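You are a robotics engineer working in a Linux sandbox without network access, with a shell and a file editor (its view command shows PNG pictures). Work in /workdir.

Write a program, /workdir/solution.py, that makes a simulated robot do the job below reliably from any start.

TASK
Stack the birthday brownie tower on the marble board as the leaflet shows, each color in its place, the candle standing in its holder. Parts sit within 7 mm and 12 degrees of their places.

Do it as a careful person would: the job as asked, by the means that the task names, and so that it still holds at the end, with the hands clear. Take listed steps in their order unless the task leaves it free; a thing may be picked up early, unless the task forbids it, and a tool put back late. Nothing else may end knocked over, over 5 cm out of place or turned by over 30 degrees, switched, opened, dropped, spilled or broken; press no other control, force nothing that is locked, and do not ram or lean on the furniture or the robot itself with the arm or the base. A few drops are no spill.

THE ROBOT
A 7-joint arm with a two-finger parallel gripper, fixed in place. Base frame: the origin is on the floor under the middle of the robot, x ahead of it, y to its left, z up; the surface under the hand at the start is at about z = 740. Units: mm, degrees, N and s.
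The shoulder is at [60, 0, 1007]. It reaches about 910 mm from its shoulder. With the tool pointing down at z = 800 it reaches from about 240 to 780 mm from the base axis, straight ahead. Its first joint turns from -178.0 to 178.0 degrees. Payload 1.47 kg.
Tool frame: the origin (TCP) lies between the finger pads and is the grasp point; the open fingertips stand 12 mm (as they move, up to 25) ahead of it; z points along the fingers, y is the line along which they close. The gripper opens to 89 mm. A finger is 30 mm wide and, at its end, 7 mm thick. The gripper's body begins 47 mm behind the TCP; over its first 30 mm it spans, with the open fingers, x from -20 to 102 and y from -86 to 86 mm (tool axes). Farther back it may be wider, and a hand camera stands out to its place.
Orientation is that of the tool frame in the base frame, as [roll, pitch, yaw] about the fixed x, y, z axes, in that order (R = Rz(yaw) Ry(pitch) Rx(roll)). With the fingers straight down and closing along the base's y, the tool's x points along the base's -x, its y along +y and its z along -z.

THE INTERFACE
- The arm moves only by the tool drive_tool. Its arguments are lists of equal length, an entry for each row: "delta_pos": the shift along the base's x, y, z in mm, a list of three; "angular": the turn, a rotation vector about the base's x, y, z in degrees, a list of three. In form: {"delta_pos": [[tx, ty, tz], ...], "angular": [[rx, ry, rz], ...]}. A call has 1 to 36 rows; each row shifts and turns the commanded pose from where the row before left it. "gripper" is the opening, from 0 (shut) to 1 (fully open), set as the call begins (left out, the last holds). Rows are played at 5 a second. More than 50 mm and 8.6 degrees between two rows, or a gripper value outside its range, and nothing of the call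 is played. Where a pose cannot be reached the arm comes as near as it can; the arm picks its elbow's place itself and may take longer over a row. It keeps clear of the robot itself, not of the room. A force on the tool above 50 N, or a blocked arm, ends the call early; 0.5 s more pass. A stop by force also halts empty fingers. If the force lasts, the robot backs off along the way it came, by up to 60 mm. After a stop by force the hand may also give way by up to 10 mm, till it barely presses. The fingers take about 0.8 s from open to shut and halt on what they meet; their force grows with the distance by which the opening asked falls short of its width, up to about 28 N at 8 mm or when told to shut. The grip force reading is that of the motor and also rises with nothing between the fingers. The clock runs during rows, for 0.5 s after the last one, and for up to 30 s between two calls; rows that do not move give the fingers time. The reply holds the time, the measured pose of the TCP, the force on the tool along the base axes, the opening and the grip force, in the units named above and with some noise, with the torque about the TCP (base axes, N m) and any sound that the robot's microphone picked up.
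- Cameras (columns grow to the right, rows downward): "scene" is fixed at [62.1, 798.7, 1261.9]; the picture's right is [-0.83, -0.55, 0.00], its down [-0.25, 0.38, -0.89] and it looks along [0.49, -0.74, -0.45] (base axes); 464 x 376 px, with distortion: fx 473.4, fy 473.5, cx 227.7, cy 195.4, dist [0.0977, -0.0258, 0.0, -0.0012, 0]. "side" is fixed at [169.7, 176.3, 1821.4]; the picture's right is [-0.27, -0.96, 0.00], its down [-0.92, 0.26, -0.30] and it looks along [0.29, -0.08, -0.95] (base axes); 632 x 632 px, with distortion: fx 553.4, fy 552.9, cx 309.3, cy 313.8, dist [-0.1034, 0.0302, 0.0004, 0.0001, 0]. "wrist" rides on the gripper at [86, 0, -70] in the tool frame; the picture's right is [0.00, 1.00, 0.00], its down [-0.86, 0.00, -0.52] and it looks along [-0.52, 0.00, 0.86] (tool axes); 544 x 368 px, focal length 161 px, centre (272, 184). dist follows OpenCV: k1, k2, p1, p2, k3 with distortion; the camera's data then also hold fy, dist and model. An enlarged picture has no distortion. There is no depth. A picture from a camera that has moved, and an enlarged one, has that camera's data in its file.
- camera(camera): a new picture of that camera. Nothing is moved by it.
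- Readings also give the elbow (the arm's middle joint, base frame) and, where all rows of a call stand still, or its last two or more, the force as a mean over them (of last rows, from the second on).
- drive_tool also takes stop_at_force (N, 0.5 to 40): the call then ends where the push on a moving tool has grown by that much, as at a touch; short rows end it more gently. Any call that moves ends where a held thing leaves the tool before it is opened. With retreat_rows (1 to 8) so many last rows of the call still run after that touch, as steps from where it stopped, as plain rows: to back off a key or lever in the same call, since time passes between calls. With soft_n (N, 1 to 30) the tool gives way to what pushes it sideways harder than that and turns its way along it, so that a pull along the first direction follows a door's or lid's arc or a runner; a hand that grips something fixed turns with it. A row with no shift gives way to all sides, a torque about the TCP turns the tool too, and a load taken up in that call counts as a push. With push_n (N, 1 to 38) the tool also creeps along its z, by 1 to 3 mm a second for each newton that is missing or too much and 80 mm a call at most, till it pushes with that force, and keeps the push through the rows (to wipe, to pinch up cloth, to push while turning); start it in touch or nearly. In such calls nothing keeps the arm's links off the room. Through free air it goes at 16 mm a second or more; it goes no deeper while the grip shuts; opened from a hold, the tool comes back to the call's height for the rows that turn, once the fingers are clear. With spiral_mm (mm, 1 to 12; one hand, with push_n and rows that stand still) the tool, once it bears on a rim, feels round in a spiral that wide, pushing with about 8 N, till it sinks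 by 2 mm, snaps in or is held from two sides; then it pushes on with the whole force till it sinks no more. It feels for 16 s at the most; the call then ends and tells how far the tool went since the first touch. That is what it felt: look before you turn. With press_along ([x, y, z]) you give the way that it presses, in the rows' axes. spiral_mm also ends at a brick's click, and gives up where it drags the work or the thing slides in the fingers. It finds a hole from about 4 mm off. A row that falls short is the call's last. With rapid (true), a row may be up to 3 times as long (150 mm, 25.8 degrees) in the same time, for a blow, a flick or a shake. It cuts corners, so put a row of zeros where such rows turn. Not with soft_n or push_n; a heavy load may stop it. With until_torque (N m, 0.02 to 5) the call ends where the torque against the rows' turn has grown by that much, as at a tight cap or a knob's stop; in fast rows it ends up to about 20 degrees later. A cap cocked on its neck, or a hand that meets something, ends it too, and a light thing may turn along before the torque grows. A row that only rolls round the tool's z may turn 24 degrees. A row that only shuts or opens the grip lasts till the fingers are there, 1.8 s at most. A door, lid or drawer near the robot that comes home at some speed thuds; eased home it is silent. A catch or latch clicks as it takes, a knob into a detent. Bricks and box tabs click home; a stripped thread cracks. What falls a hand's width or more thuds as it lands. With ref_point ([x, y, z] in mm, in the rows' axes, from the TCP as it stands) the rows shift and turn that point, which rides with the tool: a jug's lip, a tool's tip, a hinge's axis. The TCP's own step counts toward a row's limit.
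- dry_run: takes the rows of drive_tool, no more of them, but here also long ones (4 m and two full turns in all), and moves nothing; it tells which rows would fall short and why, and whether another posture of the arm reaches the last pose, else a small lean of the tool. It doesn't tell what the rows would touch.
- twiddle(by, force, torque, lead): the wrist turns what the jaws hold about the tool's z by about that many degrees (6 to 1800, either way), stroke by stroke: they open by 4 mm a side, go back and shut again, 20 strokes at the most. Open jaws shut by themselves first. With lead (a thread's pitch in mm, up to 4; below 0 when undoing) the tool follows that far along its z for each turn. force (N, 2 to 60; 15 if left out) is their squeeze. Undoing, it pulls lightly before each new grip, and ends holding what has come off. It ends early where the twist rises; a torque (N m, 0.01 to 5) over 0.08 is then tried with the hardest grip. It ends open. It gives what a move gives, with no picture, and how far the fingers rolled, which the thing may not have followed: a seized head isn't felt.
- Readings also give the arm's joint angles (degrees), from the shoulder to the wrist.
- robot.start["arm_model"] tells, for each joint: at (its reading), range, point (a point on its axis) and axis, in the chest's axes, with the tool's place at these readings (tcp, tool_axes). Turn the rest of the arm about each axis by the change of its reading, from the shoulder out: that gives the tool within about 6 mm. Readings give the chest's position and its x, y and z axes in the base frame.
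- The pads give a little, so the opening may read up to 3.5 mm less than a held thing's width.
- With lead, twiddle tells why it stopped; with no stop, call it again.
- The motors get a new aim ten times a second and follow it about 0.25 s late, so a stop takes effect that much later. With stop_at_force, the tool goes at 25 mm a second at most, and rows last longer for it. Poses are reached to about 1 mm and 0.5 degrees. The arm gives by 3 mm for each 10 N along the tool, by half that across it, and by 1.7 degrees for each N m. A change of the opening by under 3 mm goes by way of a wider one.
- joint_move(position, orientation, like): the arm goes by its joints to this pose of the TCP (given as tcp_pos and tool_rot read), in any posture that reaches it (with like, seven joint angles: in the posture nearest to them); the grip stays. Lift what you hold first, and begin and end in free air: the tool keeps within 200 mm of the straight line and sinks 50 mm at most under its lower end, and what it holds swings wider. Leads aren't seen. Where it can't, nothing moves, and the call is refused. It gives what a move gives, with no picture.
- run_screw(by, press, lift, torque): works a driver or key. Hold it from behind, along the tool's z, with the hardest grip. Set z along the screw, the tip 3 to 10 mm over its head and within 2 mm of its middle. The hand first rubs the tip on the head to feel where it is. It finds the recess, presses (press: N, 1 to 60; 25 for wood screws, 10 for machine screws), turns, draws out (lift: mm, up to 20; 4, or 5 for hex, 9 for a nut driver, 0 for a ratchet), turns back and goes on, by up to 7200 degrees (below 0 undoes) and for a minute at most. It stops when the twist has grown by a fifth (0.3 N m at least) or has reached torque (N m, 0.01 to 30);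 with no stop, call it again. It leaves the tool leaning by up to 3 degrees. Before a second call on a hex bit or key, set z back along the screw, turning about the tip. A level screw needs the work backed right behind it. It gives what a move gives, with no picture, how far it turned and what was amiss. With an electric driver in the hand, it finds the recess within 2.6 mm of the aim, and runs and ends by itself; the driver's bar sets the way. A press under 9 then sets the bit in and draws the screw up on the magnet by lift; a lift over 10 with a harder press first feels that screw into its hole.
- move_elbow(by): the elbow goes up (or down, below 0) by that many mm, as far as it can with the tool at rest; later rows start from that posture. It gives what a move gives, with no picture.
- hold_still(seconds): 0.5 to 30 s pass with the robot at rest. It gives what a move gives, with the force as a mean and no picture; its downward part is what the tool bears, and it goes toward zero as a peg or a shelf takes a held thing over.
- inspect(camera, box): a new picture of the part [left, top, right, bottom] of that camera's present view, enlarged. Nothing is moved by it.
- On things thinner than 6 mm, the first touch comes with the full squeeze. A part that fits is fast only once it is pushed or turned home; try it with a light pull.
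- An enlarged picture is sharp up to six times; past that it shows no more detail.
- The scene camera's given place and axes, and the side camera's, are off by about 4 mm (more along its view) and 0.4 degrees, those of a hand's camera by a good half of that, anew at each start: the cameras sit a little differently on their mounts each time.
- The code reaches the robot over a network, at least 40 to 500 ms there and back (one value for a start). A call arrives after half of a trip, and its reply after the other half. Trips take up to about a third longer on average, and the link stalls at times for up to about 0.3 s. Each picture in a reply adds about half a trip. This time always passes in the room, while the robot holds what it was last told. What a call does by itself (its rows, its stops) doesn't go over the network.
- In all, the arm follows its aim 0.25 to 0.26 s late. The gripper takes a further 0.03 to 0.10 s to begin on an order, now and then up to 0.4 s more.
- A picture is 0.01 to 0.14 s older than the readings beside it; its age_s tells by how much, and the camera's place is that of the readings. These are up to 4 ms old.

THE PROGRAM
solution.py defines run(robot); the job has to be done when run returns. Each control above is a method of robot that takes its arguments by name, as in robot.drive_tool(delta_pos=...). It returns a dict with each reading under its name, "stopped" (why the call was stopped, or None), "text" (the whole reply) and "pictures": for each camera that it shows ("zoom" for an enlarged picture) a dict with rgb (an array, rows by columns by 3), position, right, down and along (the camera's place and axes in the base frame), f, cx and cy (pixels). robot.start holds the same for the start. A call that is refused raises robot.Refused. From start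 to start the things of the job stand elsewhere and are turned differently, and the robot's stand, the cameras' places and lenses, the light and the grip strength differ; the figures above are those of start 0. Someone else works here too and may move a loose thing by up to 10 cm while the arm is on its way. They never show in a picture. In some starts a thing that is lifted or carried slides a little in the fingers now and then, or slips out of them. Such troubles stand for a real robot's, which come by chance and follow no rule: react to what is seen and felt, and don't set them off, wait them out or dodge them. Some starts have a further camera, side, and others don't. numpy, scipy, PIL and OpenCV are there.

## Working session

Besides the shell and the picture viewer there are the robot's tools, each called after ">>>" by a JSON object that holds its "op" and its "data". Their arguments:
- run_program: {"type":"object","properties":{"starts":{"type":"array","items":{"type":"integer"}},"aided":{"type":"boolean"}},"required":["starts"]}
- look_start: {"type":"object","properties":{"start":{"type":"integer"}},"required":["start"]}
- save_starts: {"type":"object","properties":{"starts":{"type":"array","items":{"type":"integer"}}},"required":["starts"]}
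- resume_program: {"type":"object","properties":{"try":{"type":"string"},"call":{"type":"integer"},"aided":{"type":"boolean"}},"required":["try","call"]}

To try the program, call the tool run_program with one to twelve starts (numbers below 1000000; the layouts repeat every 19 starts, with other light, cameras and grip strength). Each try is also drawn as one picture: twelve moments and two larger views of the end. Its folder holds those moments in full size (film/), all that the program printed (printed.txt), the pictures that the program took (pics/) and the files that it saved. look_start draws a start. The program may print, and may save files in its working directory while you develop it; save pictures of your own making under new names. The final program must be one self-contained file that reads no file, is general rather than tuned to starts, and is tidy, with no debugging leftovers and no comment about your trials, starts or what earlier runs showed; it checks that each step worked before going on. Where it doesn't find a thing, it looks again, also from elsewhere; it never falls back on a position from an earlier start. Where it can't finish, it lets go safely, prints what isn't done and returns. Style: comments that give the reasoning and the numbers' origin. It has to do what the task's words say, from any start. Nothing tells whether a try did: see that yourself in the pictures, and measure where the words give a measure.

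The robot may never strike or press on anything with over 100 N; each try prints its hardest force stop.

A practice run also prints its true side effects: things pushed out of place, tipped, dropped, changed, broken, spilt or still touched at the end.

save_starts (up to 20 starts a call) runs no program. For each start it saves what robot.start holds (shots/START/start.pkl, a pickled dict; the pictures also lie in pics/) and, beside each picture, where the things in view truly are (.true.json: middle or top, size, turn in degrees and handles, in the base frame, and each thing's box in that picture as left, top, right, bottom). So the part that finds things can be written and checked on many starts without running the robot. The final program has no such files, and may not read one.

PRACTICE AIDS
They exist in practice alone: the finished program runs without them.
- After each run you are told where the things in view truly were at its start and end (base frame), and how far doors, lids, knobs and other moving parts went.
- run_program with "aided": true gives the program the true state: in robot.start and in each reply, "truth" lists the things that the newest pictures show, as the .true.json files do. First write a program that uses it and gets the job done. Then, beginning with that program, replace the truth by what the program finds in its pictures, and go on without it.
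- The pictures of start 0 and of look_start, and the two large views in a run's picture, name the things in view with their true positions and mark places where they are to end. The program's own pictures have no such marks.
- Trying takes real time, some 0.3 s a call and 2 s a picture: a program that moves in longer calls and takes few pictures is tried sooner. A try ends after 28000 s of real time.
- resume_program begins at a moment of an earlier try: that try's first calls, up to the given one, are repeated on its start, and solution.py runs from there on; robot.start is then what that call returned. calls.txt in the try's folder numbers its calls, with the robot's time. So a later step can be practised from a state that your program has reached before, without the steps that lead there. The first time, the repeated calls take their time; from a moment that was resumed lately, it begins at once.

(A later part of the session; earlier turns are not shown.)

```bash
cd /workdir; wc -l src/*.py; sed -n 1,2000p src/d_job.py
```

```text
  232 src/a_shapes.py
  290 src/b_sight.py
  132 src/c_arm.py
  818 src/d_job.py
 1472 total
# ---------------------------------------------------------------- the job

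# A way to take or set down a thing: the pose, the pose to come down from, the fingers' opening.
Option = collections.namedtuple("Option", "cost pose above opening body")


class Job:
    """The model of the table, and the steps that change it."""
    DEEP = 14.0                 # the fingers reach halfway down a square, for a firm hold,
    SHALLOW = 6.5               # or, in a narrow gap, use only their thin last 7.5 mm
    PATIENCE = 12               # so many mishaps, and it gives up
    CEILING = 1130.0            # at this height the hand clears everything, the leaflet too
    TILTS = (-30, 40)           # beyond these, the camera or the wrist comes too near the table

    def __init__(self, robot):
        self.arm = Arm(robot)
        self.table = 740.0      # as the robot's description gives it, till it is measured
        self.board = None
        self.things = []        # all that has been found, but for the load
        self.load = None        # what the hand holds, in the tool's frame
        self.bare = []          # places on the bare table, where a thing can be set aside
        self.taken = None       # the option by which the load was taken
        self.failed = []        # the poses of grasps that failed
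        self.trued = [0] * len(PLAN)    # how often each place's square has been set right

    def others(self, *bodies):
        return [thing for thing in self.things if thing not in bodies]

    def all_of(self, kind):
        return [thing for thing in self.things if thing.kind == kind]

    def floor_at(self, point, body=None):
        """Level of the highest flat thing under this point."""
        flat = [thing for thing in self.others(body) if abs(thing.axes[2, 2]) > 0.98 and thing.kind != "candle"]
        return max([self.table] + [thing.top for thing in flat if thing.centre[2] < point[2]
                                   and all(abs((point - thing.centre) @ thing.axes)[:2] < thing.half[:2])])

    def on_board(self, body):
        return all(abs((body.centre - self.board.centre) @ self.board.axes)[:2] < self.board.half[:2] + 10)

    def uppermost(self, body):
        """The body, or else what has to be taken off it first."""
        for other in self.others(body):
            if (other.kind in SQUARES + PINS and other.centre[2] > body.centre[2] + 10
                    and gap([other.box], [body.moved(Z * 6).box]) < -3):
                return self.uppermost(other)
        return body

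    # ------------------------------------------------------------ getting about

    def carried(self, pose=None):
        """The load in the room, with the hand at that pose or where it is now."""
        position, axes = (self.arm.position, self.arm.axes) if pose is None else (pose[:3], attitude(*pose[3:]))
        return Body(self.load.kind, position + axes @ self.load.centre, axes @ self.load.axes)

    def clearance(self, pose, opening, aim_at=None):
        """Room round the hand and its load. With a body to take or set down, that doesn't count."""
        ours = sum(hand_boxes(pose[:3], attitude(*pose[3:]), opening), [])
        if self.load and aim_at is None:
            ours.append(self.carried(pose).box)
        # The table and all that is beneath the body count as 4 mm lower: the fingertips may go right down to them.
        table = (np.array([700, 0, self.table - 104]), np.eye(3), np.array([500, 900, 100]))
        beneath = aim_at.centre[2] if aim_at else -np.inf
        return gap(ours, [table] + [(thing.centre - Z * 4 * (thing.top < beneath), thing.axes, thing.half)
                                    for thing in self.others(aim_at)])

    def route(self, pose, opening):
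        """Up, across and down, no higher than it takes to pass everything by 14 mm, which is as
        far as a load can slide in the fingers. At a pinch 4 mm will do."""
        start = self.arm.aim
        count = int(max(apart(start, pose) / 25, abs(pose - start)[3:].max() / 10)) + 2
        for room, level in itertools.product((14, 4), np.arange(min(start[2], pose[2]), self.CEILING, 8)):
            ends = [raised(end, max(0, level - end[2])) for end in (start, pose)]
            if all(self.clearance(point, opening) > room for point in np.linspace(*ends, count)):
                return ends + [pose]
        return None

    def travel(self, pose, opening=Arm.OPEN, rest=2):
        """Goes to a pose. Empty fingers take this opening on the way."""
        way = self.route(pose, self.arm.width if self.load else opening)
        if way is None:
            raise Mishap("no clear way for the hand")
        self.arm.move(*way, opening=None if self.load else opening, rest=rest)

    def go_home(self):
        try:
            self.travel(self.arm.HOME)
        except Mishap:
            # A joint is at its end. The joint move sinks by 50 mm at most, so from this height it is safe.
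            if self.arm.position[2] < self.table + 200:
                raise
        self.arm.unfold()

    def unwind(self):
        if self.arm.wound:
            self.go_home()

    def cheapest(self, options, wanted):
        """The cheapest option that is clear and within reach. Less room than wanted (mm) and a
        stretched arm add to the cost."""
        queue = sorted((option.cost, order, False, option) for order, option in enumerate(options))
        too_far = set()
        while queue:
            cost, order, weighed, option = heapq.heappop(queue)
            stance = (id(option.body), *np.round(option.pose[3:]))
            if stance in too_far:
                continue
            if not weighed:
                room = self.clearance(option.pose, option.opening, option.body)
                if room > 0.5:
                    cost += 6 * max(0, wanted - room) + 60 * self.arm.stretched(option.above)
                    heapq.heappush(queue, (cost, order, True, option))
                continue
            way = self.route(option.above, option.opening)
            if way and self.arm.can_reach(way + [option.pose]):
                return option
            too_far.add(stance)
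        return None

    # ------------------------------------------------------------ finding things

    def look(self, point, radius):
        """A view of the room from the wrist; what the load hides counts as unseen."""
        view = self.arm.look(point, radius)
        if self.load:
            view.hand += [points for _, points in self.carried().parts()]
        return view

    def overview(self, x, y, yaw=0, radius=265):
        """A picture from 350 mm above this place; at a tilt of 31 the camera looks straight down."""
        below = np.array([x, y, self.table])
        self.unwind()
        self.travel(self.arm.facing(below, yaw, 31, 350, ahead=0))
        return self.look(below + heading(yaw) * 110, radius)

    def locate_board(self):
        for x, y in ((560, 0), (520, 200), (520, -200)):
            view = self.overview(x, y, radius=400)
            if view.white is None:
                # Till the paper is found, the brightest part of the picture stands for white.
                pixels = view.rgb.reshape(-1, 3)
                view.white = np.median(pixels[pixels[:, 2] > np.percentile(pixels[:, 2], 95)], axis=0)
            board = find_board(view, self.table)
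            if board.match > 0.5:
                break
        else:
            raise Mishap("the board is not to be seen")
        if self.board is None:
            self.board = board
            self.things.append(board)
            self.arm.white["wrist"] = paper_colour(view, board)
            self.arm.white["scene"] = paper_colour(self.arm.look(board.centre, 150, "scene"), board)
        # If the board was moved, it was turned by the least that fits, and what stood on it went along.
        riders = [thing for thing in self.others(self.board) if thing.kind in SQUARES + PINS and self.on_board(thing)]
        board = fit([board], [view], self.others(self.board, *riders), SLIDE + SPIN)
        pivot, spin = self.board.centre, Z * wrap(board.yaw - self.board.yaw, 90)
        for thing in [self.board] + riders:
            thing.become(thing.moved(board.centre + turn(spin) @ (thing.centre - pivot) - thing.centre, spin))

    def calibrate(self):
        """The wrist camera sits up to 4 mm and half a degree from its given place. Views of the
        empty board's outlines from five sides give its true place, and the board's with it."""
        arm, shots = self.arm, []
        for yaw, tilt in ((-80, 30), (-60, 0), (0, 10), (60, 0), (80, 30)):
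            self.travel(arm.facing(self.board.along(9), yaw, tilt, 240, ahead=12))
            view = arm.look(self.board.along(9), 115)
            shots.append((view, arm.position, arm.axes, *find_marks(view, self.board)))
        marks, across = grid_marks()

        def corrected(change):
            return arm.lens + change[:3], arm.sight @ turn(change[3:6]), self.board.moved(change[6:9], Z * change[9])

        def misses(change):
            lens, sight, board = corrected(change)
            errors = []
            for view, position, axes, found, pixels in shots:
                view.position, view.axes = position + axes @ lens, sight @ axes.T
                spots = (view.cast(pixels, board.top) - board.centre) @ board.axes
                errors.append(((spots - marks[found]) * across[found]).sum(axis=1))
            return np.concatenate(errors)

        if min(len(pixels) for *_, pixels in shots) < 60:
            raise Mishap("the board's outlines are not where the board was")
        best = least_squares(misses, np.zeros(10), loss="soft_l1", f_scale=0.2)
        if np.percentile(abs(best.fun), 85) > 0.5:
            raise Mishap("the views of the board disagree")
        arm.lens, arm.sight, board = corrected(best.x)
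        self.board.become(board)
        self.table = board.bottom
        # The exposure varies, and the paper's colour is truest where it is least bright.
        arm.white["wrist"] = min((paper_colour(view, board) for view, *_ in shots), key=sum)

    def find_leaflet(self, views):
< truncated lines 238-574 >
...--------------------------- the squares

    def slot(self, index):
        """The square at this place of the plan, as it should stand."""
        kind, forward, left, layer = PLAN[index]
        offset = [forward * PITCH, left * PITCH, HIGH * (layer + 0.5)]
        return Body(kind, self.board.mouth + self.board.axes @ offset, self.board.axes)

    def occupant(self, slot):
        """The square that stands in this slot, near enough to be trued up there, or None."""
        for thing in self.all_of(slot.kind):
            near = apart(thing.centre, slot.centre) < 14 and abs(thing.top - slot.top) < 6
            if near and thing.sure and thing.lean < 6:
                return thing
        return None

    def built(self):
        return [square for square in (self.occupant(self.slot(index)) for index in range(len(PLAN))) if square]

    @staticmethod
    def misfit(square, slot):
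        """How far a square is off, as a share of the 7 mm and 12 degrees allowed."""
        return max(apart(square.centre, slot.centre) / 7, abs(wrap(square.yaw - slot.yaw, 90)) / 12)

    def placing(self, goal, height, tilt):
        """The best option for setting the load down at the goal, or None. A finger's rib is 14 mm
        thick and the gaps are 15 mm, so with a neighbour on both of its axes the square is set
        down 3 mm away from one of them, which leaves the fingers room to open."""
        if gap([goal.moved(Z * 4).box], [thing.box for thing in self.things]) < 1:
            return None
        options = []
        for quarter, aside in itertools.product(range(-2, 3), (0, 3, -3, 4.5, -4.5)):
            yaw = wrap(goal.yaw, 90) + 90 * quarter
            place = goal.moved(heading(yaw + 90) * aside)
            pose = self.holding_at(place.centre, 0, yaw, tilt)
            cost = 20 * abs(aside) + abs(yaw - self.arm.aim[3]) / 10 + abs(yaw) * (0.05 + abs(tilt) / 50)
            if abs(yaw) < 150:
                options.append(Option(cost, pose, raised(pose, height), SIDE + 5, place))
        return self.cheapest(options, 12)

    def lower(self, height):
        """Lowers the load by about this much, till it rests. The last 11 mm, by which it may have
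        slid in the fingers, go at 10 mm a second."""
        arm = self.arm
        goal = raised(arm.aim, -height)
        arm.move(raised(goal, min(11, height)), raised(goal, -8), step=[5, 2], feel=2.5, rest=0)
        if arm.position[2] > goal[2] + 11:
            arm.move(raised(arm.aim, 15))
            raise Mishap(f"the {self.load.kind} met something above its place")

    def set_down(self, option):
        """Carries the load over its place, checks it and the board there, and sets it down."""
        arm, centre, (yaw, tilt) = self.arm, option.body.centre, option.pose[3:]
        height = option.above[2] - option.pose[2]
        self.travel(option.above)
        if height > HIGH:
            view = arm.look(self.carried().centre, 110)
            load = self.measure_load(view, noise=4)
            if self.on_board(load) and not self.board_stays([view], load):
                raise Mishap("the board is no longer where it was")
            height -= 7
            arm.move(self.holding_at(centre + Z * height, 0, yaw, tilt), step=3)
        self.line_up(centre + Z * height, 0, 1.0)
        self.lower(height)
        body = self.let_go(option.opening)
        if body.kind in SQUARES and body.lean < 15:
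            body.become(Body(body.kind, [*body.centre[:2], centre[2]], turn(Z * yaw)))
            body.sure = self.refit(body, [arm.look(body.centre, 55)])
        if not body.sure:
            self.examine(body)

    def park(self):
        """Sets the load down on a roomy bare place, turned as far towards upright as the hand can tilt
        and a pin can rest. A thing that then still leans on its edge settles on the nearest side."""
        tilt = upright_tilt(self.load)
        tilt = np.clip(tilt - np.copysign(REST.get(self.load.kind, 0), tilt), *self.TILTS)
        hanging = self.carried(np.r_[0, 0, 0, 0, tilt])
        tips = [attitude(0, tilt) @ [x, 0, fingertip(self.arm.width)] for x in (-15, 15)]
        height = hanging.centre[2] - np.vstack([hanging.points, *tips])[:, 2].min()
        boxes = [thing.box for thing in self.things]

        def drawback(spot):
            astray = max(0, abs(np.hypot(*spot.centre[:2]) - 560) - 60)     # in this ring the hand can lean any way
            return astray + apart(spot.centre, self.board.centre) / 3 - min(gap([spot.box], boxes), 100)

        for spot in sorted(self.bare, key=drawback)[:12]:
            option = self.placing(spot.moved(Z * (height - HIGH / 2)), 35, tilt)
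            if option:
                return self.set_down(option)
        raise Mishap("no free place to set the load down")

    def fill(self, index):
        """Brings a square to this place of the plan, or trues up the one that is there."""
        slot = self.slot(index)
        square = self.occupant(slot)
        height = HIGH + 12
        if square and not self.load:
            self.trued[index] += 1
            self.fetch([square], shallow=True)
            height = 4
        elif not self.load:
            loose = [thing for thing in self.others(*self.built()) if thing.kind in SQUARES]
            # A square that has come to lie on the board has to go first, whatever its colour.
            choices = list(filter(self.on_board, loose)) or [thing for thing in loose if thing.kind == slot.kind]
            if not choices:
                raise Mishap(f"no {slot.kind} square is to be seen")
            self.fetch(choices)
        # A square that needs the hand to lean far is set down elsewhere first, to be taken anew.
        tilt = upright_tilt(self.load)
        ready = self.load.kind == slot.kind and abs(tilt) < 20 and self.carried(np.r_[0, 0, 0, 0, tilt]).lean < 5
        option = ready and self.placing(slot, height, tilt)
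        if option:
            self.set_down(option)
        else:
            self.park()

    def check_tower(self):
        """Looks straight down on the tower, since setting one thing down may nudge another."""
        self.unwind()
        self.travel(self.arm.facing(self.board.along(9 + HIGH), 0, 22, 250))
        view = self.look(self.board.along(9 + HIGH), 110)
        if not self.board_stays([view]):
            raise Mishap("the board is no longer where it was")
        for square in self.built():
            if not self.refit(square, [view], noise=0.5):
                square.sure = False
                raise Mishap(f"a {square.kind} square of the tower is out of place")

    # ------------------------------------------------------------ holder and candle

    def socket(self, kind):
        """What a pin goes into."""
        return self.all_of("iced" if kind == "holder" else "holder")[0]

    def planted(self, pin):
        """Whether the pin stands upright with its foot at the bottom of its hole."""
        socket = self.socket(pin.kind)
        seat = socket.mouth - Z * SINK[pin.kind]
        foot = pin.along(-pin.half[2])
        return pin.sure and pin.lean < 10 and apart(foot, seat) < 4 and abs(foot[2] - seat[2]) < 4

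    def plant(self, kind):
        """Sets the holder's peg in the iced square, or the candle in the holder."""
        arm, socket = self.arm, self.socket(kind)
        if not self.load:
            if not self.all_of(kind):
                raise Mishap(f"the {kind} is not to be seen")
            self.fetch(self.all_of(kind))
        option = self.load.kind == kind and self.planting(socket)
        if not option:
            return self.park()
        yaw, foot = option.pose[3], -self.load.half[2]
        # After two misses, the aim is varied by about the play between pin and hole.
        for nudge in [(0, 0), (0, 0), (0.7, 0), (-0.7, 0), (0, 0.7), (0, -0.7), (0.8, 0.8), (-0.8, -0.8)]:
            # From 25 mm short of it, at a tilt of up to 30, the fingers don't hide the hole, which a miss may shift.
            tilt = min(upright_tilt(self.load), 30)
            self.travel(self.holding_at(socket.mouth + Z * 14 - heading(yaw) * 25, foot, yaw, tilt))
            self.find_hole(socket)
            self.measure_pin(socket)
            mouth = socket.mouth + [*nudge, 0]
            arm.move(self.holding_at(mouth + Z * 9, foot, yaw, upright_tilt(self.load)), step=10)
            self.measure_pin(socket)
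            self.line_up(mouth + Z * 3, foot, 0.45)
            # 6 N let the pin's bevel guide it in, and are still gentle on the cake.
            arm.move(raised(arm.aim, -SINK[kind] - 8), step=1, feel=6, rest=0)
            sunk = mouth[2] - self.carried().along(foot)[2]
            if sunk > SINK[kind] / 2:
                return self.examine(self.let_go(arm.width + 10))
            arm.move(raised(arm.aim, sunk + 14), step=5, rest=0)
        raise Mishap(f"the {kind} does not go into the {socket.kind}")

    def planting(self, socket):
        """The best option for putting the load into the socket, or None. With the line of closing
        towards the scene camera, that camera sees just the shifts and turns that the pads leave free."""
        sideways = bearing(socket.centre - self.arm.robot.start["pictures"]["scene"]["position"]) + 90
        seat, options = socket.mouth - Z * SINK[self.load.kind], []
        for half_turn, off in itertools.product((0, 180), (0, 20, -20, 40, -40)):
            yaw = wrap(sideways + half_turn + off)
            pose = self.holding_at(seat, -self.load.half[2], yaw, upright_tilt(self.load))
            options.append(Option(abs(off) + abs(yaw) / 2, pose, raised(pose, 30), self.arm.width + 10, socket))
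        return self.cheapest(options, 3) if plantable(self.load) else None

    def find_hole(self, socket):
        """Brings the socket's place up to date: by its outline, then more finely by its dark hole."""
        view = self.look(socket.mouth, 32)
        if not self.refit(socket, [view], noise=0.1):
            socket.sure = False
            raise Mishap(f"the {socket.kind} is no longer where it was")
        hole = fit([Body("hole", socket.mouth)], [view], [], SLIDE, margin=6)
        if hole.match > 0.7:
            socket.centre = socket.centre + hole.centre - socket.mouth

    def measure_pin(self, socket):
        """The wrist camera looks along a held pin, so the scene camera measures it better. That
        camera's place is known only to a few mm, so its view is first shifted till it shows the
        socket where the wrist camera found it."""
        side = self.arm.look((self.carried().centre + socket.centre) / 2, 65, "scene")
        shifts = [np.r_[axis * 4, 0, 0, 0] for axis in side.axes[:2]]
        around = [socket.moved(side.axes[:2].T @ shift) for shift in itertools.product((10, -10), repeat=2)]
        for guesses in ([socket] + around, [socket]):       # roughly, then finely
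            found = fit(guesses, [side], self.others(socket), shifts, margin=30)
            side.position = side.position - (found.centre - socket.centre)
        if found.match < 0.6 or self.measure_load(side).match < 0.5:
            if self.measure_load(self.arm.look(self.carried().centre, 35)).match < 0.5:
                raise Mishap(f"the {self.load.kind} can't be made out in the hand")

    # ------------------------------------------------------------ the whole

    def undone(self):
        """What is not yet as the leaflet shows it, in the leaflet's order: (name, stage, step)."""
        steps = []
        for index, (kind, forward, left, layer) in enumerate(PLAN):
            square = self.board and self.occupant(self.slot(index))
            # While a square is free to be trued up, 0.7 of what is allowed leaves 2 mm for the measurement's error.
            free = square and self.uppermost(square) is square and self.trued[index] < 3
            if not square or self.misfit(square, self.slot(index)) > (0.7 if free else 1.0):
                name = f"{kind} square at ({forward}, {left}) of layer {layer + 1}"
                steps.append((name, layer, partial(self.fill, index)))
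        for stage, kind in enumerate(PINS, 3):
            if steps or not any(self.planted(pin) for pin in self.all_of(kind)):
                steps.append((kind, stage, partial(self.plant, kind)))
        return steps

    def withdraw(self):
        """After a mishap: finds out whether the load is still held, and rises clear."""
        arm = self.arm
        arm.take_aim(arm.aim[3])
        if self.load and not self.holds(self.load.kind):
            self.load = None
        with suppress(Mishap):      # a stretched arm may not get all the way up
            arm.move(raised(arm.aim, 40), step=20)
        self.go_home()

    def work(self):
        """Does the first step that isn't done, again and again. The tower is looked over between
        its stages, and the whole table after each mishap."""
        calibrated = surveyed = False
        checked = mishaps = 0
        for _ in range(70):     # 14 squares, 2 pins and 5 checks take 21 rounds; the others are for repairs
            try:
                if not surveyed:
                    if mishaps:
                        self.withdraw()
                    else:
                        self.arm.unfold()
                    if not calibrated:
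                        self.locate_board()
                        self.calibrate()
                        calibrated = True
                    self.survey()
                    surveyed = True
                _, stage, step = (self.undone() + [("", 5, None)])[0]
                if stage != checked and self.built():
                    self.check_tower()
                    checked = stage
                elif step:
                    step()
                else:
                    return
            except Exception as mishap:     # a refused call or an unusable picture calls for a new look too
                print(f"Looking again ({type(mishap).__name__}): {mishap}")
                mishaps += 1
                if mishaps > self.PATIENCE:
                    return
                surveyed, checked = False, None

    def put_back(self):
        """Sets the load down where it was taken."""
        self.travel(self.taken.above)
        self.arm.move(raised(self.taken.pose, -5), step=3, feel=3)
        self.let_go(self.taken.opening)

    def retire(self):
        """Sets down what the hand may still hold, and takes the hand out of the way."""
        for release in (self.park, self.put_back, self.park):
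            with suppress(Mishap, self.arm.robot.Refused):
                self.withdraw()
            with suppress(Mishap, self.arm.robot.Refused):
                if not self.load:
                    return
                release()


def run(robot):
    job = Job(robot)
    job.work()
    job.retire()
    left = [name for name, *_ in job.undone()]
    print("Not done: " + "; ".join(left) if left else "The tower stands, with holder and candle.")
```

```bash
cd /workdir; grep -n "" runs/030_start115/trace.txt | awk -F: '$1>0' | tail -150 | cut -c1-220 | head -120
```

```text
740:[600 t=840]    fit refit fudge [645.6, -63.2, 772.5] yaw 1.2 lean 0.0 m 0.97 s 0.68 d [0.0, 0.1, 0.0] err [0.6, 0.8, 0.5] 1.2 tilt 0
741:[600 t=840]    fit refit fudge [531.4, 55.2, 772.5] yaw 0.6 lean 0.0 m 0.96 s 0.68 d [0.0, 0.1, 0.0] err [-0.6, 0.2, 0.5] 0.6 tilt 0
742:[600 t=840]    fit refit fudge [532.8, -65.3, 772.5] yaw 0.4 lean 0.0 m 0.98 s 0.68 d [-0.2, -0.1, 0.0] err [0.8, -0.3, 0.5] 0.4 tilt 0
743:[600 t=840]    fit refit fudge [615.8, 24.2, 800.5] yaw -0.5 lean 0.0 m 0.97 s 0.65 d [-0.1, 0.0, 0.0] err [-0.2, 0.2, 0.5] -0.5 tilt 0
744:[600 t=840]    fit refit red [617.3, -32.3, 800.5] yaw 0.0 lean 0.0 m 0.97 s 0.99 d [0.0, 0.3, 0.0] err [0.3, 0.7, 0.5] 0.0 tilt 0
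745:[600 t=840]    fit refit fudge [560.1, -32.8, 800.5] yaw 1.3 lean 0.0 m 0.97 s 0.64 d [-0.0, 0.3, 0.0] err [0.1, 0.2, 0.5] 1.3 tilt 0
746:[600 t=840]    fit refit red [559.0, 26.7, 800.5] yaw 0.0 lean 0.0 m 0.98 s 0.99 d [0.1, 0.0, 0.0] err [-1.0, -0.3, 0.5] 0.0 tilt 0
747:[600 t=840] fill 13
748:[600 t=840] fetch
749:[601 t=840]    j drive_tool [439, -365, 812] [-180, 0, 1] [-27, 24, -18, 115, 11, 43, -52]
750:[603 t=844]    fit refit iced [439.9, -360.9, 754.5] yaw 1.4 lean 0.0 m 0.92 s 0.87 d [0.6, 0.0, 0.5] err [-0.1, 0.1, 0.5] 1.4 tilt 0
751:[605 t=846]    j drive_tool [440, -363, 777] [-180, 0, 2] [-28, 27, -16, 116, 12, 39, -54]
752:[607 t=850]   -> [439.5, -362.9, 777.4] [439.94, -360.9, 778.52, 1.45, 0.0] w 42.1 load [0.42, 0.0, 22.88] 0.2
753:[608 t=850]    j drive_tool [589, -4, 892] [-180, 0, 0] [4, 16, -5, 110, 2, 54, -2]
754:[610 t=853]    fit measure_load iced [589.5, -4.0, 868.5] yaw -179.8 lean 2.0 m 0.95 s 0.64 d [0.3, 0.0, -0.8] err [0.5, 0.0, -0.5] 0.2 tilt 0
755:[610 t=853]    fit board_stays board [589.9, -4.8, 749.5] yaw 0.3 lean 0.0 m 0.81 s 0.29 d [2.4, -0.4, 0.0] err [2.9, -0.8, 0.5] 0.3 tilt 0
756:[611 t=855] line_up [587.44, -4.4, 861.46] 0 1.0
757:[611 t=855]   -> [587.0, -4.7, 884.3] [586.95, -4.4, 884.34, 0.2, 0.2] w 42.1 load [0.42, 0.0, 22.88] 0.2
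758:[611 t=855] lower 33.0
759:[611 t=855]    j drive_tool [587, -6, 852] [-180, 0, 0] [4, 19, -5, 113, 2, 48, -2]
760:[612 t=858]   -> [587.2, -5.7, 851.5] [586.95, -4.4, 851.5, 0.2, 0.2] w 42.1 load [0.42, 0.0, 22.88] 0.2
761:[612 t=858] let_go 47.0
762:[615 t=860]    fit refit iced [588.9, -6.2, 828.5] yaw 0.4 lean 0.0 m 0.92 s 0.77 d [1.2, -0.6, 0.0] err [0.9, -1.2, 0.5] 0.4 tilt 0
763:[615 t=860] check_tower
764:[617 t=863]    fit board_stays board [586.8, -5.0, 749.5] yaw 0.0 lean 0.0 m 0.86 s 0.37 d [-0.7, -0.6, 0.0] err [-0.2, -1.0, 0.5] 0.0 tilt 0
765:[617 t=863]    fit refit fudge [588.1, -5.1, 772.5] yaw -1.5 lean 0.0 m 0.71 s 0.02 d [0.0, 0.0, 0.0] err [0.1, -0.1, 0.5] -1.5 tilt 0
766:[617 t=863]    fit refit blondie [643.1, -4.3, 772.5] yaw 1.4 lean 0.0 m 0.95 s 0.66 d [0.0, -0.5, 0.0] err [0.1, 0.7, 0.5] 1.4 tilt 0
767:[617 t=863]    fit refit blondie [528.3, -4.5, 772.5] yaw 0.5 lean 0.0 m 0.97 s 0.74 d [0.2, 0.1, 0.0] err [0.3, -0.5, 0.5] 0.5 tilt 0
768:[617 t=863]    fit refit blondie [587.3, 55.5, 772.5] yaw -89.3 lean 0.0 m 0.98 s 0.70 d [-0.0, -0.4, 0.0] err [-0.7, -0.5, 0.5] 0.7 tilt 0
769:[617 t=863]    fit refit blondie [587.0, -62.9, 772.5] yaw 90.6 lean 0.0 m 0.97 s 0.72 d [-0.4, -0.3, 0.0] err [-0.0, 0.1, 0.5] 0.6 tilt 0
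770:[617 t=863]    fit refit fudge [642.5, 56.6, 772.5] yaw 0.5 lean 0.0 m 0.98 s 0.68 d [0.1, -0.1, 0.0] err [-0.5, 0.6, 0.5] 0.5 tilt 0
771:[617 t=863]    fit refit fudge [645.4, -63.5, 772.5] yaw 1.2 lean 0.0 m 0.97 s 0.70 d [-0.1, -0.2, 0.0] err [0.4, 0.5, 0.5] 1.2 tilt 0
772:[617 t=863]    fit refit fudge [531.5, 54.8, 772.5] yaw 0.2 lean 0.0 m 0.97 s 0.67 d [0.1, -0.2, 0.0] err [-0.5, -0.2, 0.5] 0.2 tilt 0
773:[617 t=863]    fit refit fudge [532.8, -65.3, 772.5] yaw 0.5 lean 0.0 m 0.98 s 0.67 d [-0.2, -0.1, 0.0] err [0.8, -0.3, 0.5] 0.5 tilt 0
774:[617 t=863]    fit refit fudge [616.0, 24.1, 800.5] yaw -0.4 lean 0.0 m 0.98 s 0.56 d [0.2, -0.1, 0.0] err [0.0, 0.1, 0.5] -0.4 tilt 0
775:[617 t=863]    fit refit red [617.3, -32.7, 800.5] yaw -0.1 lean 0.0 m 0.97 s 0.84 d [0.0, -0.0, 0.0] err [0.3, 0.3, 0.5] -0.1 tilt 0
776:[617 t=863]    fit refit fudge [559.8, -33.3, 800.5] yaw 1.6 lean 0.0 m 0.96 s 0.52 d [-0.3, -0.1, 0.0] err [-0.2, -0.3, 0.5] 1.6 tilt 0
777:[617 t=863]    fit refit red [559.1, 26.5, 800.5] yaw 0.5 lean 0.0 m 0.97 s 0.85 d [0.2, -0.1, 0.0] err [-0.9, -0.5, 0.5] 0.5 tilt 0
778:[617 t=863]    fit refit iced [587.6, -5.9, 828.5] yaw 1.0 lean 0.0 m 0.93 s 0.78 d [-1.3, 0.3, 0.0] err [-0.4, -0.9, 0.5] 1.0 tilt 0
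779:[617 t=863] plant holder
780:[617 t=863] fetch
781:[618 t=863]    j drive_tool [437, 295, 813] [180, 30, -5] [20, 32, 13, 100, 11, 73, 31]
782:[620 t=867]    fit refit holder [411.1, 299.0, 748.7] yaw 7.1 lean 56.1 m 0.87 s 1.00 d [0.4, 0.1, 0.0] err [0.1, 0.0, -0.3] 38.1 tilt 56
783:[622 t=868]    j drive_tool [436, 295, 771] [180, 30, -6] [20, 36, 12, 101, 11, 68, 31]
784:[625 t=874]   -> [436.0, 295.9, 795.4] [435.98, 296.68, 794.3, -5.43, -30.0] w 12.4 load [-11.11, 0.0, 31.67] 26.51
785:[626 t=874]    j drive_tool [560, -20, 905] [-180, -27, 24] [2, -1, -6, 137, 33, 23, -56]
786:[628 t=878]    fit refit iced [587.9, -5.1, 828.5] yaw 1.1 lean 0.0 m 0.92 s 0.77 d [0.2, 0.8, 0.0] err [-0.1, -0.1, 0.5] 1.1 tilt 0
787:[628 t=878]    fit find_hole hole [587.9, -5.4, 842.5] yaw 0.0 lean 0.0 m 0.94 s 0.94 d [0.0, -0.2, 0.0] 
788:[629 t=878]    fit measure_pin iced [594.3, 0.1, 822.6] yaw 1.1 lean 0.0 m 0.90 s 0.78 d [6.4, 5.5, -5.8] err [6.3, 5.1, -5.4] 1.1 tilt 0
789:[629 t=878]    fit measure_pin iced [588.2, -5.2, 828.4] yaw 1.1 lean 0.0 m 0.94 s 0.85 d [0.3, 0.2, -0.1] err [0.2, -0.2, 0.4] 1.1 tilt 0
790:[629 t=878]    fit measure_load holder [563.6, -18.7, 872.4] yaw -155.5 lean 0.6 m 0.89 s 0.40 d [-0.5, -0.2, 1.1] err [0.6, -0.7, 1.4] 16.5 tilt 2
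791:[631 t=879]    fit measure_pin iced [594.6, 0.3, 822.6] yaw 1.1 lean 0.0 m 0.89 s 0.78 d [6.8, 5.7, -5.9] err [6.6, 5.3, -5.4] 1.1 tilt 0
792:[631 t=879]    fit measure_pin iced [587.8, -5.4, 828.4] yaw 1.1 lean 0.0 m 0.93 s 0.85 d [-0.1, -0.0, -0.0] err [-0.2, -0.4, 0.4] 1.1 tilt 0
793:[631 t=879]    fit measure_load holder [587.1, -6.6, 866.4] yaw -155.6 lean 0.0 m 0.89 s 0.41 d [-0.2, -0.1, 0.0] err [0.1, -0.6, 1.4] 16.4 tilt 2
794:[631 t=879] line_up [587.87, -5.36, 845.46] -15.0 0.45
795:[632 t=881]   -> [584.7, -6.7, 893.4] [585.52, -5.6, 892.7, 24.36, 26.1] w 12.4 load [-11.24, -0.0, 30.32] 26.09
796:[632 t=881]    j drive_tool [586, -7, 876] [180, -26, 25] [3, 7, -4, 133, 36, 20, -58]
797:[633 t=886] let_go 22.4
798:[635 t=888] examine holder
799:[636 t=888]    j drive_tool [594, -21, 945] [180, 15, -76] [4, 18, -14, 98, 19, 72, 59]
800:[639 t=893]    j drive_tool [577, -6, 946] [180, 0, 0] [6, 10, -6, 108, 1, 62, -1]
801:[642 t=897]    j drive_tool [592, 9, 945] [180, 15, 74] [6, 17, 1, 99, -15, 70, -62]
802:[644 t=900]    fit examine holder [588.9, -5.7, 842.0] yaw -1.4 lean 2.1 m 0.92 s 0.97 d [-0.1, -0.1, -0.5] err [-0.1, 0.3, 0.0] -7.4 tilt 0
803:[644 t=900]    fit examine holder [589.1, -5.6, 842.0] yaw -3.8 lean 0.0 m 0.92 s 0.99 d [0.1, 0.1, 0.0] err [0.1, 0.4, 0.0] -9.8 tilt 0
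804:[644 t=900] check_tower
805:[644 t=900]    j drive_tool [541, -4, 936] [-180, -22, 0] [-1, -8, 0, 140, 1, 26, -1]
806:[646 t=904]    fit board_stays board [586.2, -4.2, 749.5] yaw 0.2 lean 0.0 m 0.86 s 0.37 d [-1.2, 0.2, 0.0] err [-0.8, -0.2, 0.5] 0.2 tilt 0
807:[646 t=904]    fit refit fudge [588.1, -5.1, 772.5] yaw -1.5 lean 0.0 m 1.00 s 0.03 d [0.0, 0.0, 0.0] err [0.1, -0.1, 0.5] -1.5 tilt 0
808:[646 t=904]    fit refit blondie [643.0, -3.8, 772.5] yaw 0.8 lean 0.0 m 0.96 s 0.66 d [-0.1, -0.0, 0.0] err [-0.0, 1.2, 0.5] 0.8 tilt 0
809:[646 t=904]    fit refit blondie [528.1, -4.5, 772.5] yaw -0.1 lean 0.0 m 0.98 s 0.74 d [-0.0, 0.1, 0.0] err [0.1, -0.5, 0.5] -0.1 tilt 0
810:[646 t=904]    fit refit blondie [587.2, 55.8, 772.5] yaw -89.4 lean 0.0 m 0.97 s 0.70 d [-0.1, -0.1, 0.0] err [-0.8, -0.2, 0.5] 0.6 tilt 0
811:[646 t=904]    fit refit blondie [587.1, -62.6, 772.5] yaw 90.3 lean 0.0 m 0.96 s 0.72 d [-0.2, 0.1, 0.0] err [0.1, 0.4, 0.5] 0.3 tilt 0
812:[646 t=904]    fit refit fudge [642.2, 56.9, 772.5] yaw 0.2 lean 0.0 m 0.98 s 0.67 d [-0.3, 0.2, 0.0] err [-0.8, 0.9, 0.5] 0.2 tilt 0
813:[646 t=904]    fit refit fudge [645.2, -63.1, 772.5] yaw 1.6 lean 0.0 m 0.97 s 0.69 d [-0.3, 0.2, 0.0] err [0.2, 0.9, 0.5] 1.6 tilt 0
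814:[646 t=904]    fit refit fudge [531.3, 55.1, 772.5] yaw 0.7 lean 0.0 m 0.97 s 0.67 d [-0.1, 0.1, 0.0] err [-0.7, 0.1, 0.5] 0.7 tilt 0
815:[646 t=904]    fit refit fudge [532.8, -65.1, 772.5] yaw 0.6 lean 0.0 m 0.97 s 0.69 d [-0.3, 0.1, 0.0] err [0.8, -0.1, 0.5] 0.6 tilt 0
816:[646 t=904]    fit refit fudge [616.0, 24.5, 800.5] yaw -0.5 lean 0.0 m 0.96 s 0.56 d [0.2, 0.2, 0.0] err [-0.0, 0.5, 0.5] -0.5 tilt 0
817:[646 t=904]    fit refit red [617.4, -32.4, 800.5] yaw 0.1 lean 0.0 m 0.97 s 0.84 d [0.2, 0.2, 0.0] err [0.4, 0.6, 0.5] 0.1 tilt 0
818:[646 t=904]    fit refit fudge [559.9, -32.9, 800.5] yaw 1.6 lean 0.0 m 0.96 s 0.52 d [-0.3, 0.2, 0.0] err [-0.1, 0.1, 0.5] 1.6 tilt 0
819:[646 t=904]    fit refit red [559.0, 26.9, 800.5] yaw 0.4 lean 0.0 m 0.99 s 0.84 d [0.1, 0.2, 0.0] err [-1.0, -0.1, 0.5] 0.4 tilt 0
820:[646 t=904]    fit refit iced [587.9, -5.4, 828.5] yaw 0.9 lean 0.0 m 0.86 s 0.52 d [0.0, -0.0, 0.0] err [-0.1, -0.4, 0.5] 0.9 tilt 0
821:[646 t=904] plant candle
822:[646 t=904] fetch
823:[647 t=904]    j drive_tool [460, -240, 791] [180, 0, 1] [-16, 16, -15, 129, 8, 35, -37]
824:[649 t=908]    fit refit candle [446.1, -240.0, 743.3] yaw -88.3 lean 89.9 m 0.96 s 0.96 d [-0.1, -0.2, 0.0] 
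825:[651 t=909]    j drive_tool [459, -240, 765] [180, 0, 1] [-16, 20, -14, 129, 9, 31, -39]
826:[655 t=915]   -> [459.5, -240.7, 790.4] [458.1, -239.79, 790.2, 1.0, 0.0] w 6.8 load [-12.69, 0.0, 22.94] 89.91
827:[655 t=915] park
828:[658 t=917]    fit measure_load candle [440.4, -240.2, 778.7] yaw -176.5 lean 88.3 m 0.81 s 0.73 d [-0.4, -0.0, 0.8] 
829:[659 t=919] line_up [440.0, -240.0, 771.76] 0 1.0
830:[660 t=920]   -> [452.3, -239.9, 794.3] [451.56, -239.57, 794.16, 0.2, -0.09] w 6.8 load [-12.69, 0.0, 22.94] 89.91
831:[660 t=920] lower 28.0
832:[660 t=920]    j drive_tool [452, -240, 766] [-180, 0, 0] [-16, 19, -14, 131, 9, 31, -38]
833:[661 t=923]   -> [452.3, -240.1, 765.8] [451.56, -239.57, 765.8, 0.2, -0.09] w 6.8 load [-12.69, 0.0, 22.94] 89.91
834:[661 t=923] let_go 47.0
835:[663 t=926] examine candle
836:[664 t=926]    j drive_tool [439, -255, 846] [180, 15, -104] [-12, 13, -29, 123, 24, 55, 48]
837:[667 t=930]    j drive_tool [431, -234, 846] [180, 0, -29] [-10, 5, -23, 133, 3, 42, -6]
838:[670 t=934]    j drive_tool [451, -228, 846] [-180, 15, 46] [-9, 10, -16, 126, -15, 50, -61]
839:[672 t=938]    fit examine candle [439.5, -240.3, 739.3] yaw -42.3 lean 79.1 m 0.88 s 1.93 d [-0.1, -0.3, -15.2] 
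840:[672 t=938]    fit examine candle [439.5, -240.5, 743.3] yaw 89.4 lean 89.8 m 0.95 s 2.00 d [0.0, -0.2, -11.2] 
841:[672 t=938] plant candle
842:[672 t=938] fetch
843:[673 t=938]    j drive_tool [453, -240, 792] [-180, 30, 0] [-9, 34, -19, 101, -3, 73, -26]
844:[675 t=941]    fit refit candle [439.7, -240.5, 743.3] yaw 89.3 lean 89.8 m 0.96 s 0.96 d [0.2, 0.1, 0.0] 
845:[677 t=943]    j drive_tool [454, -240, 770] [-180, 30, 0] [-10, 37, -18, 101, -2, 70, -26]
846:[680 t=948]   -> [453.5, -239.5, 793.8] [452.98, -240.39, 793.51, 0.43, -30.0] w 7.0 load [0.55, 0.0, 30.54] 59.79
847:[681 t=948]    j drive_tool [567, -16, 924] [-180, -30, 24] [6, -3, -10, 137, 36, 23, -59]
848:[683 t=952]    fit refit holder [589.8, -5.6, 842.0] yaw -8.1 lean 0.0 m 0.84 s 0.61 d [0.8, -0.1, 0.0] err [0.8, 0.4, 0.0] -14.1 tilt 0
849:[683 t=952]    fit find_hole hole [588.9, -6.0, 857.0] yaw 0.0 lean 0.0 m 0.91 s 0.03 d [-1.0, -0.3, 0.0] 
850:[684 t=952]    fit measure_pin holder [596.1, -0.3, 836.6] yaw -8.1 lean 0.0 m 0.62 s 0.69 d [7.2, 5.7, -5.4] err [7.1, 5.7, -5.4] -14.1 tilt 0
851:[684 t=952]    fit measure_pin holder [589.0, -6.3, 842.9] yaw -8.1 lean 0.0 m 0.91 s 0.98 d [0.2, -0.3, 0.9] err [0.0, -0.3, 0.9] -14.1 tilt 0
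852:[684 t=952]    fit measure_load candle [580.7, -9.3, 897.1] yaw -155.7 lean 29.4 m 0.91 s 0.72 d [-0.6, -0.3, -0.2] 
853:[686 t=954]    fit measure_pin holder [596.2, -0.2, 836.6] yaw -8.1 lean 0.0 m 0.62 s 0.69 d [7.3, 5.8, -5.4] err [7.2, 5.8, -5.4] -14.1 tilt 0
854:[686 t=954]    fit measure_pin holder [588.9, -6.4, 843.1] yaw -8.1 lean 0.0 m 0.91 s 0.98 d [-0.0, -0.4, 1.1] err [-0.1, -0.4, 1.1] -14.1 tilt 0
855:[686 t=954]    fit measure_load candle [589.2, -6.1, 896.5] yaw -155.4 lean 0.4 m 0.89 s 0.74 d [-0.5, -0.2, 0.0] 
856:[686 t=954] line_up [588.86, -5.98, 860.02] -30.0 0.45
857:[690 t=960]   -> [565.9, -17.3, 905.2] [564.65, -17.02, 904.86, 24.45, 59.43] w 7.0 load [-0.44, 0.0, 29.92] 59.23
858:[690 t=960]    j drive_tool [566, -16, 889] [-179, -60, 24] [7, 2, -16, 142, 120, 35, -143]
859:[691 t=965] let_go 17.0
```

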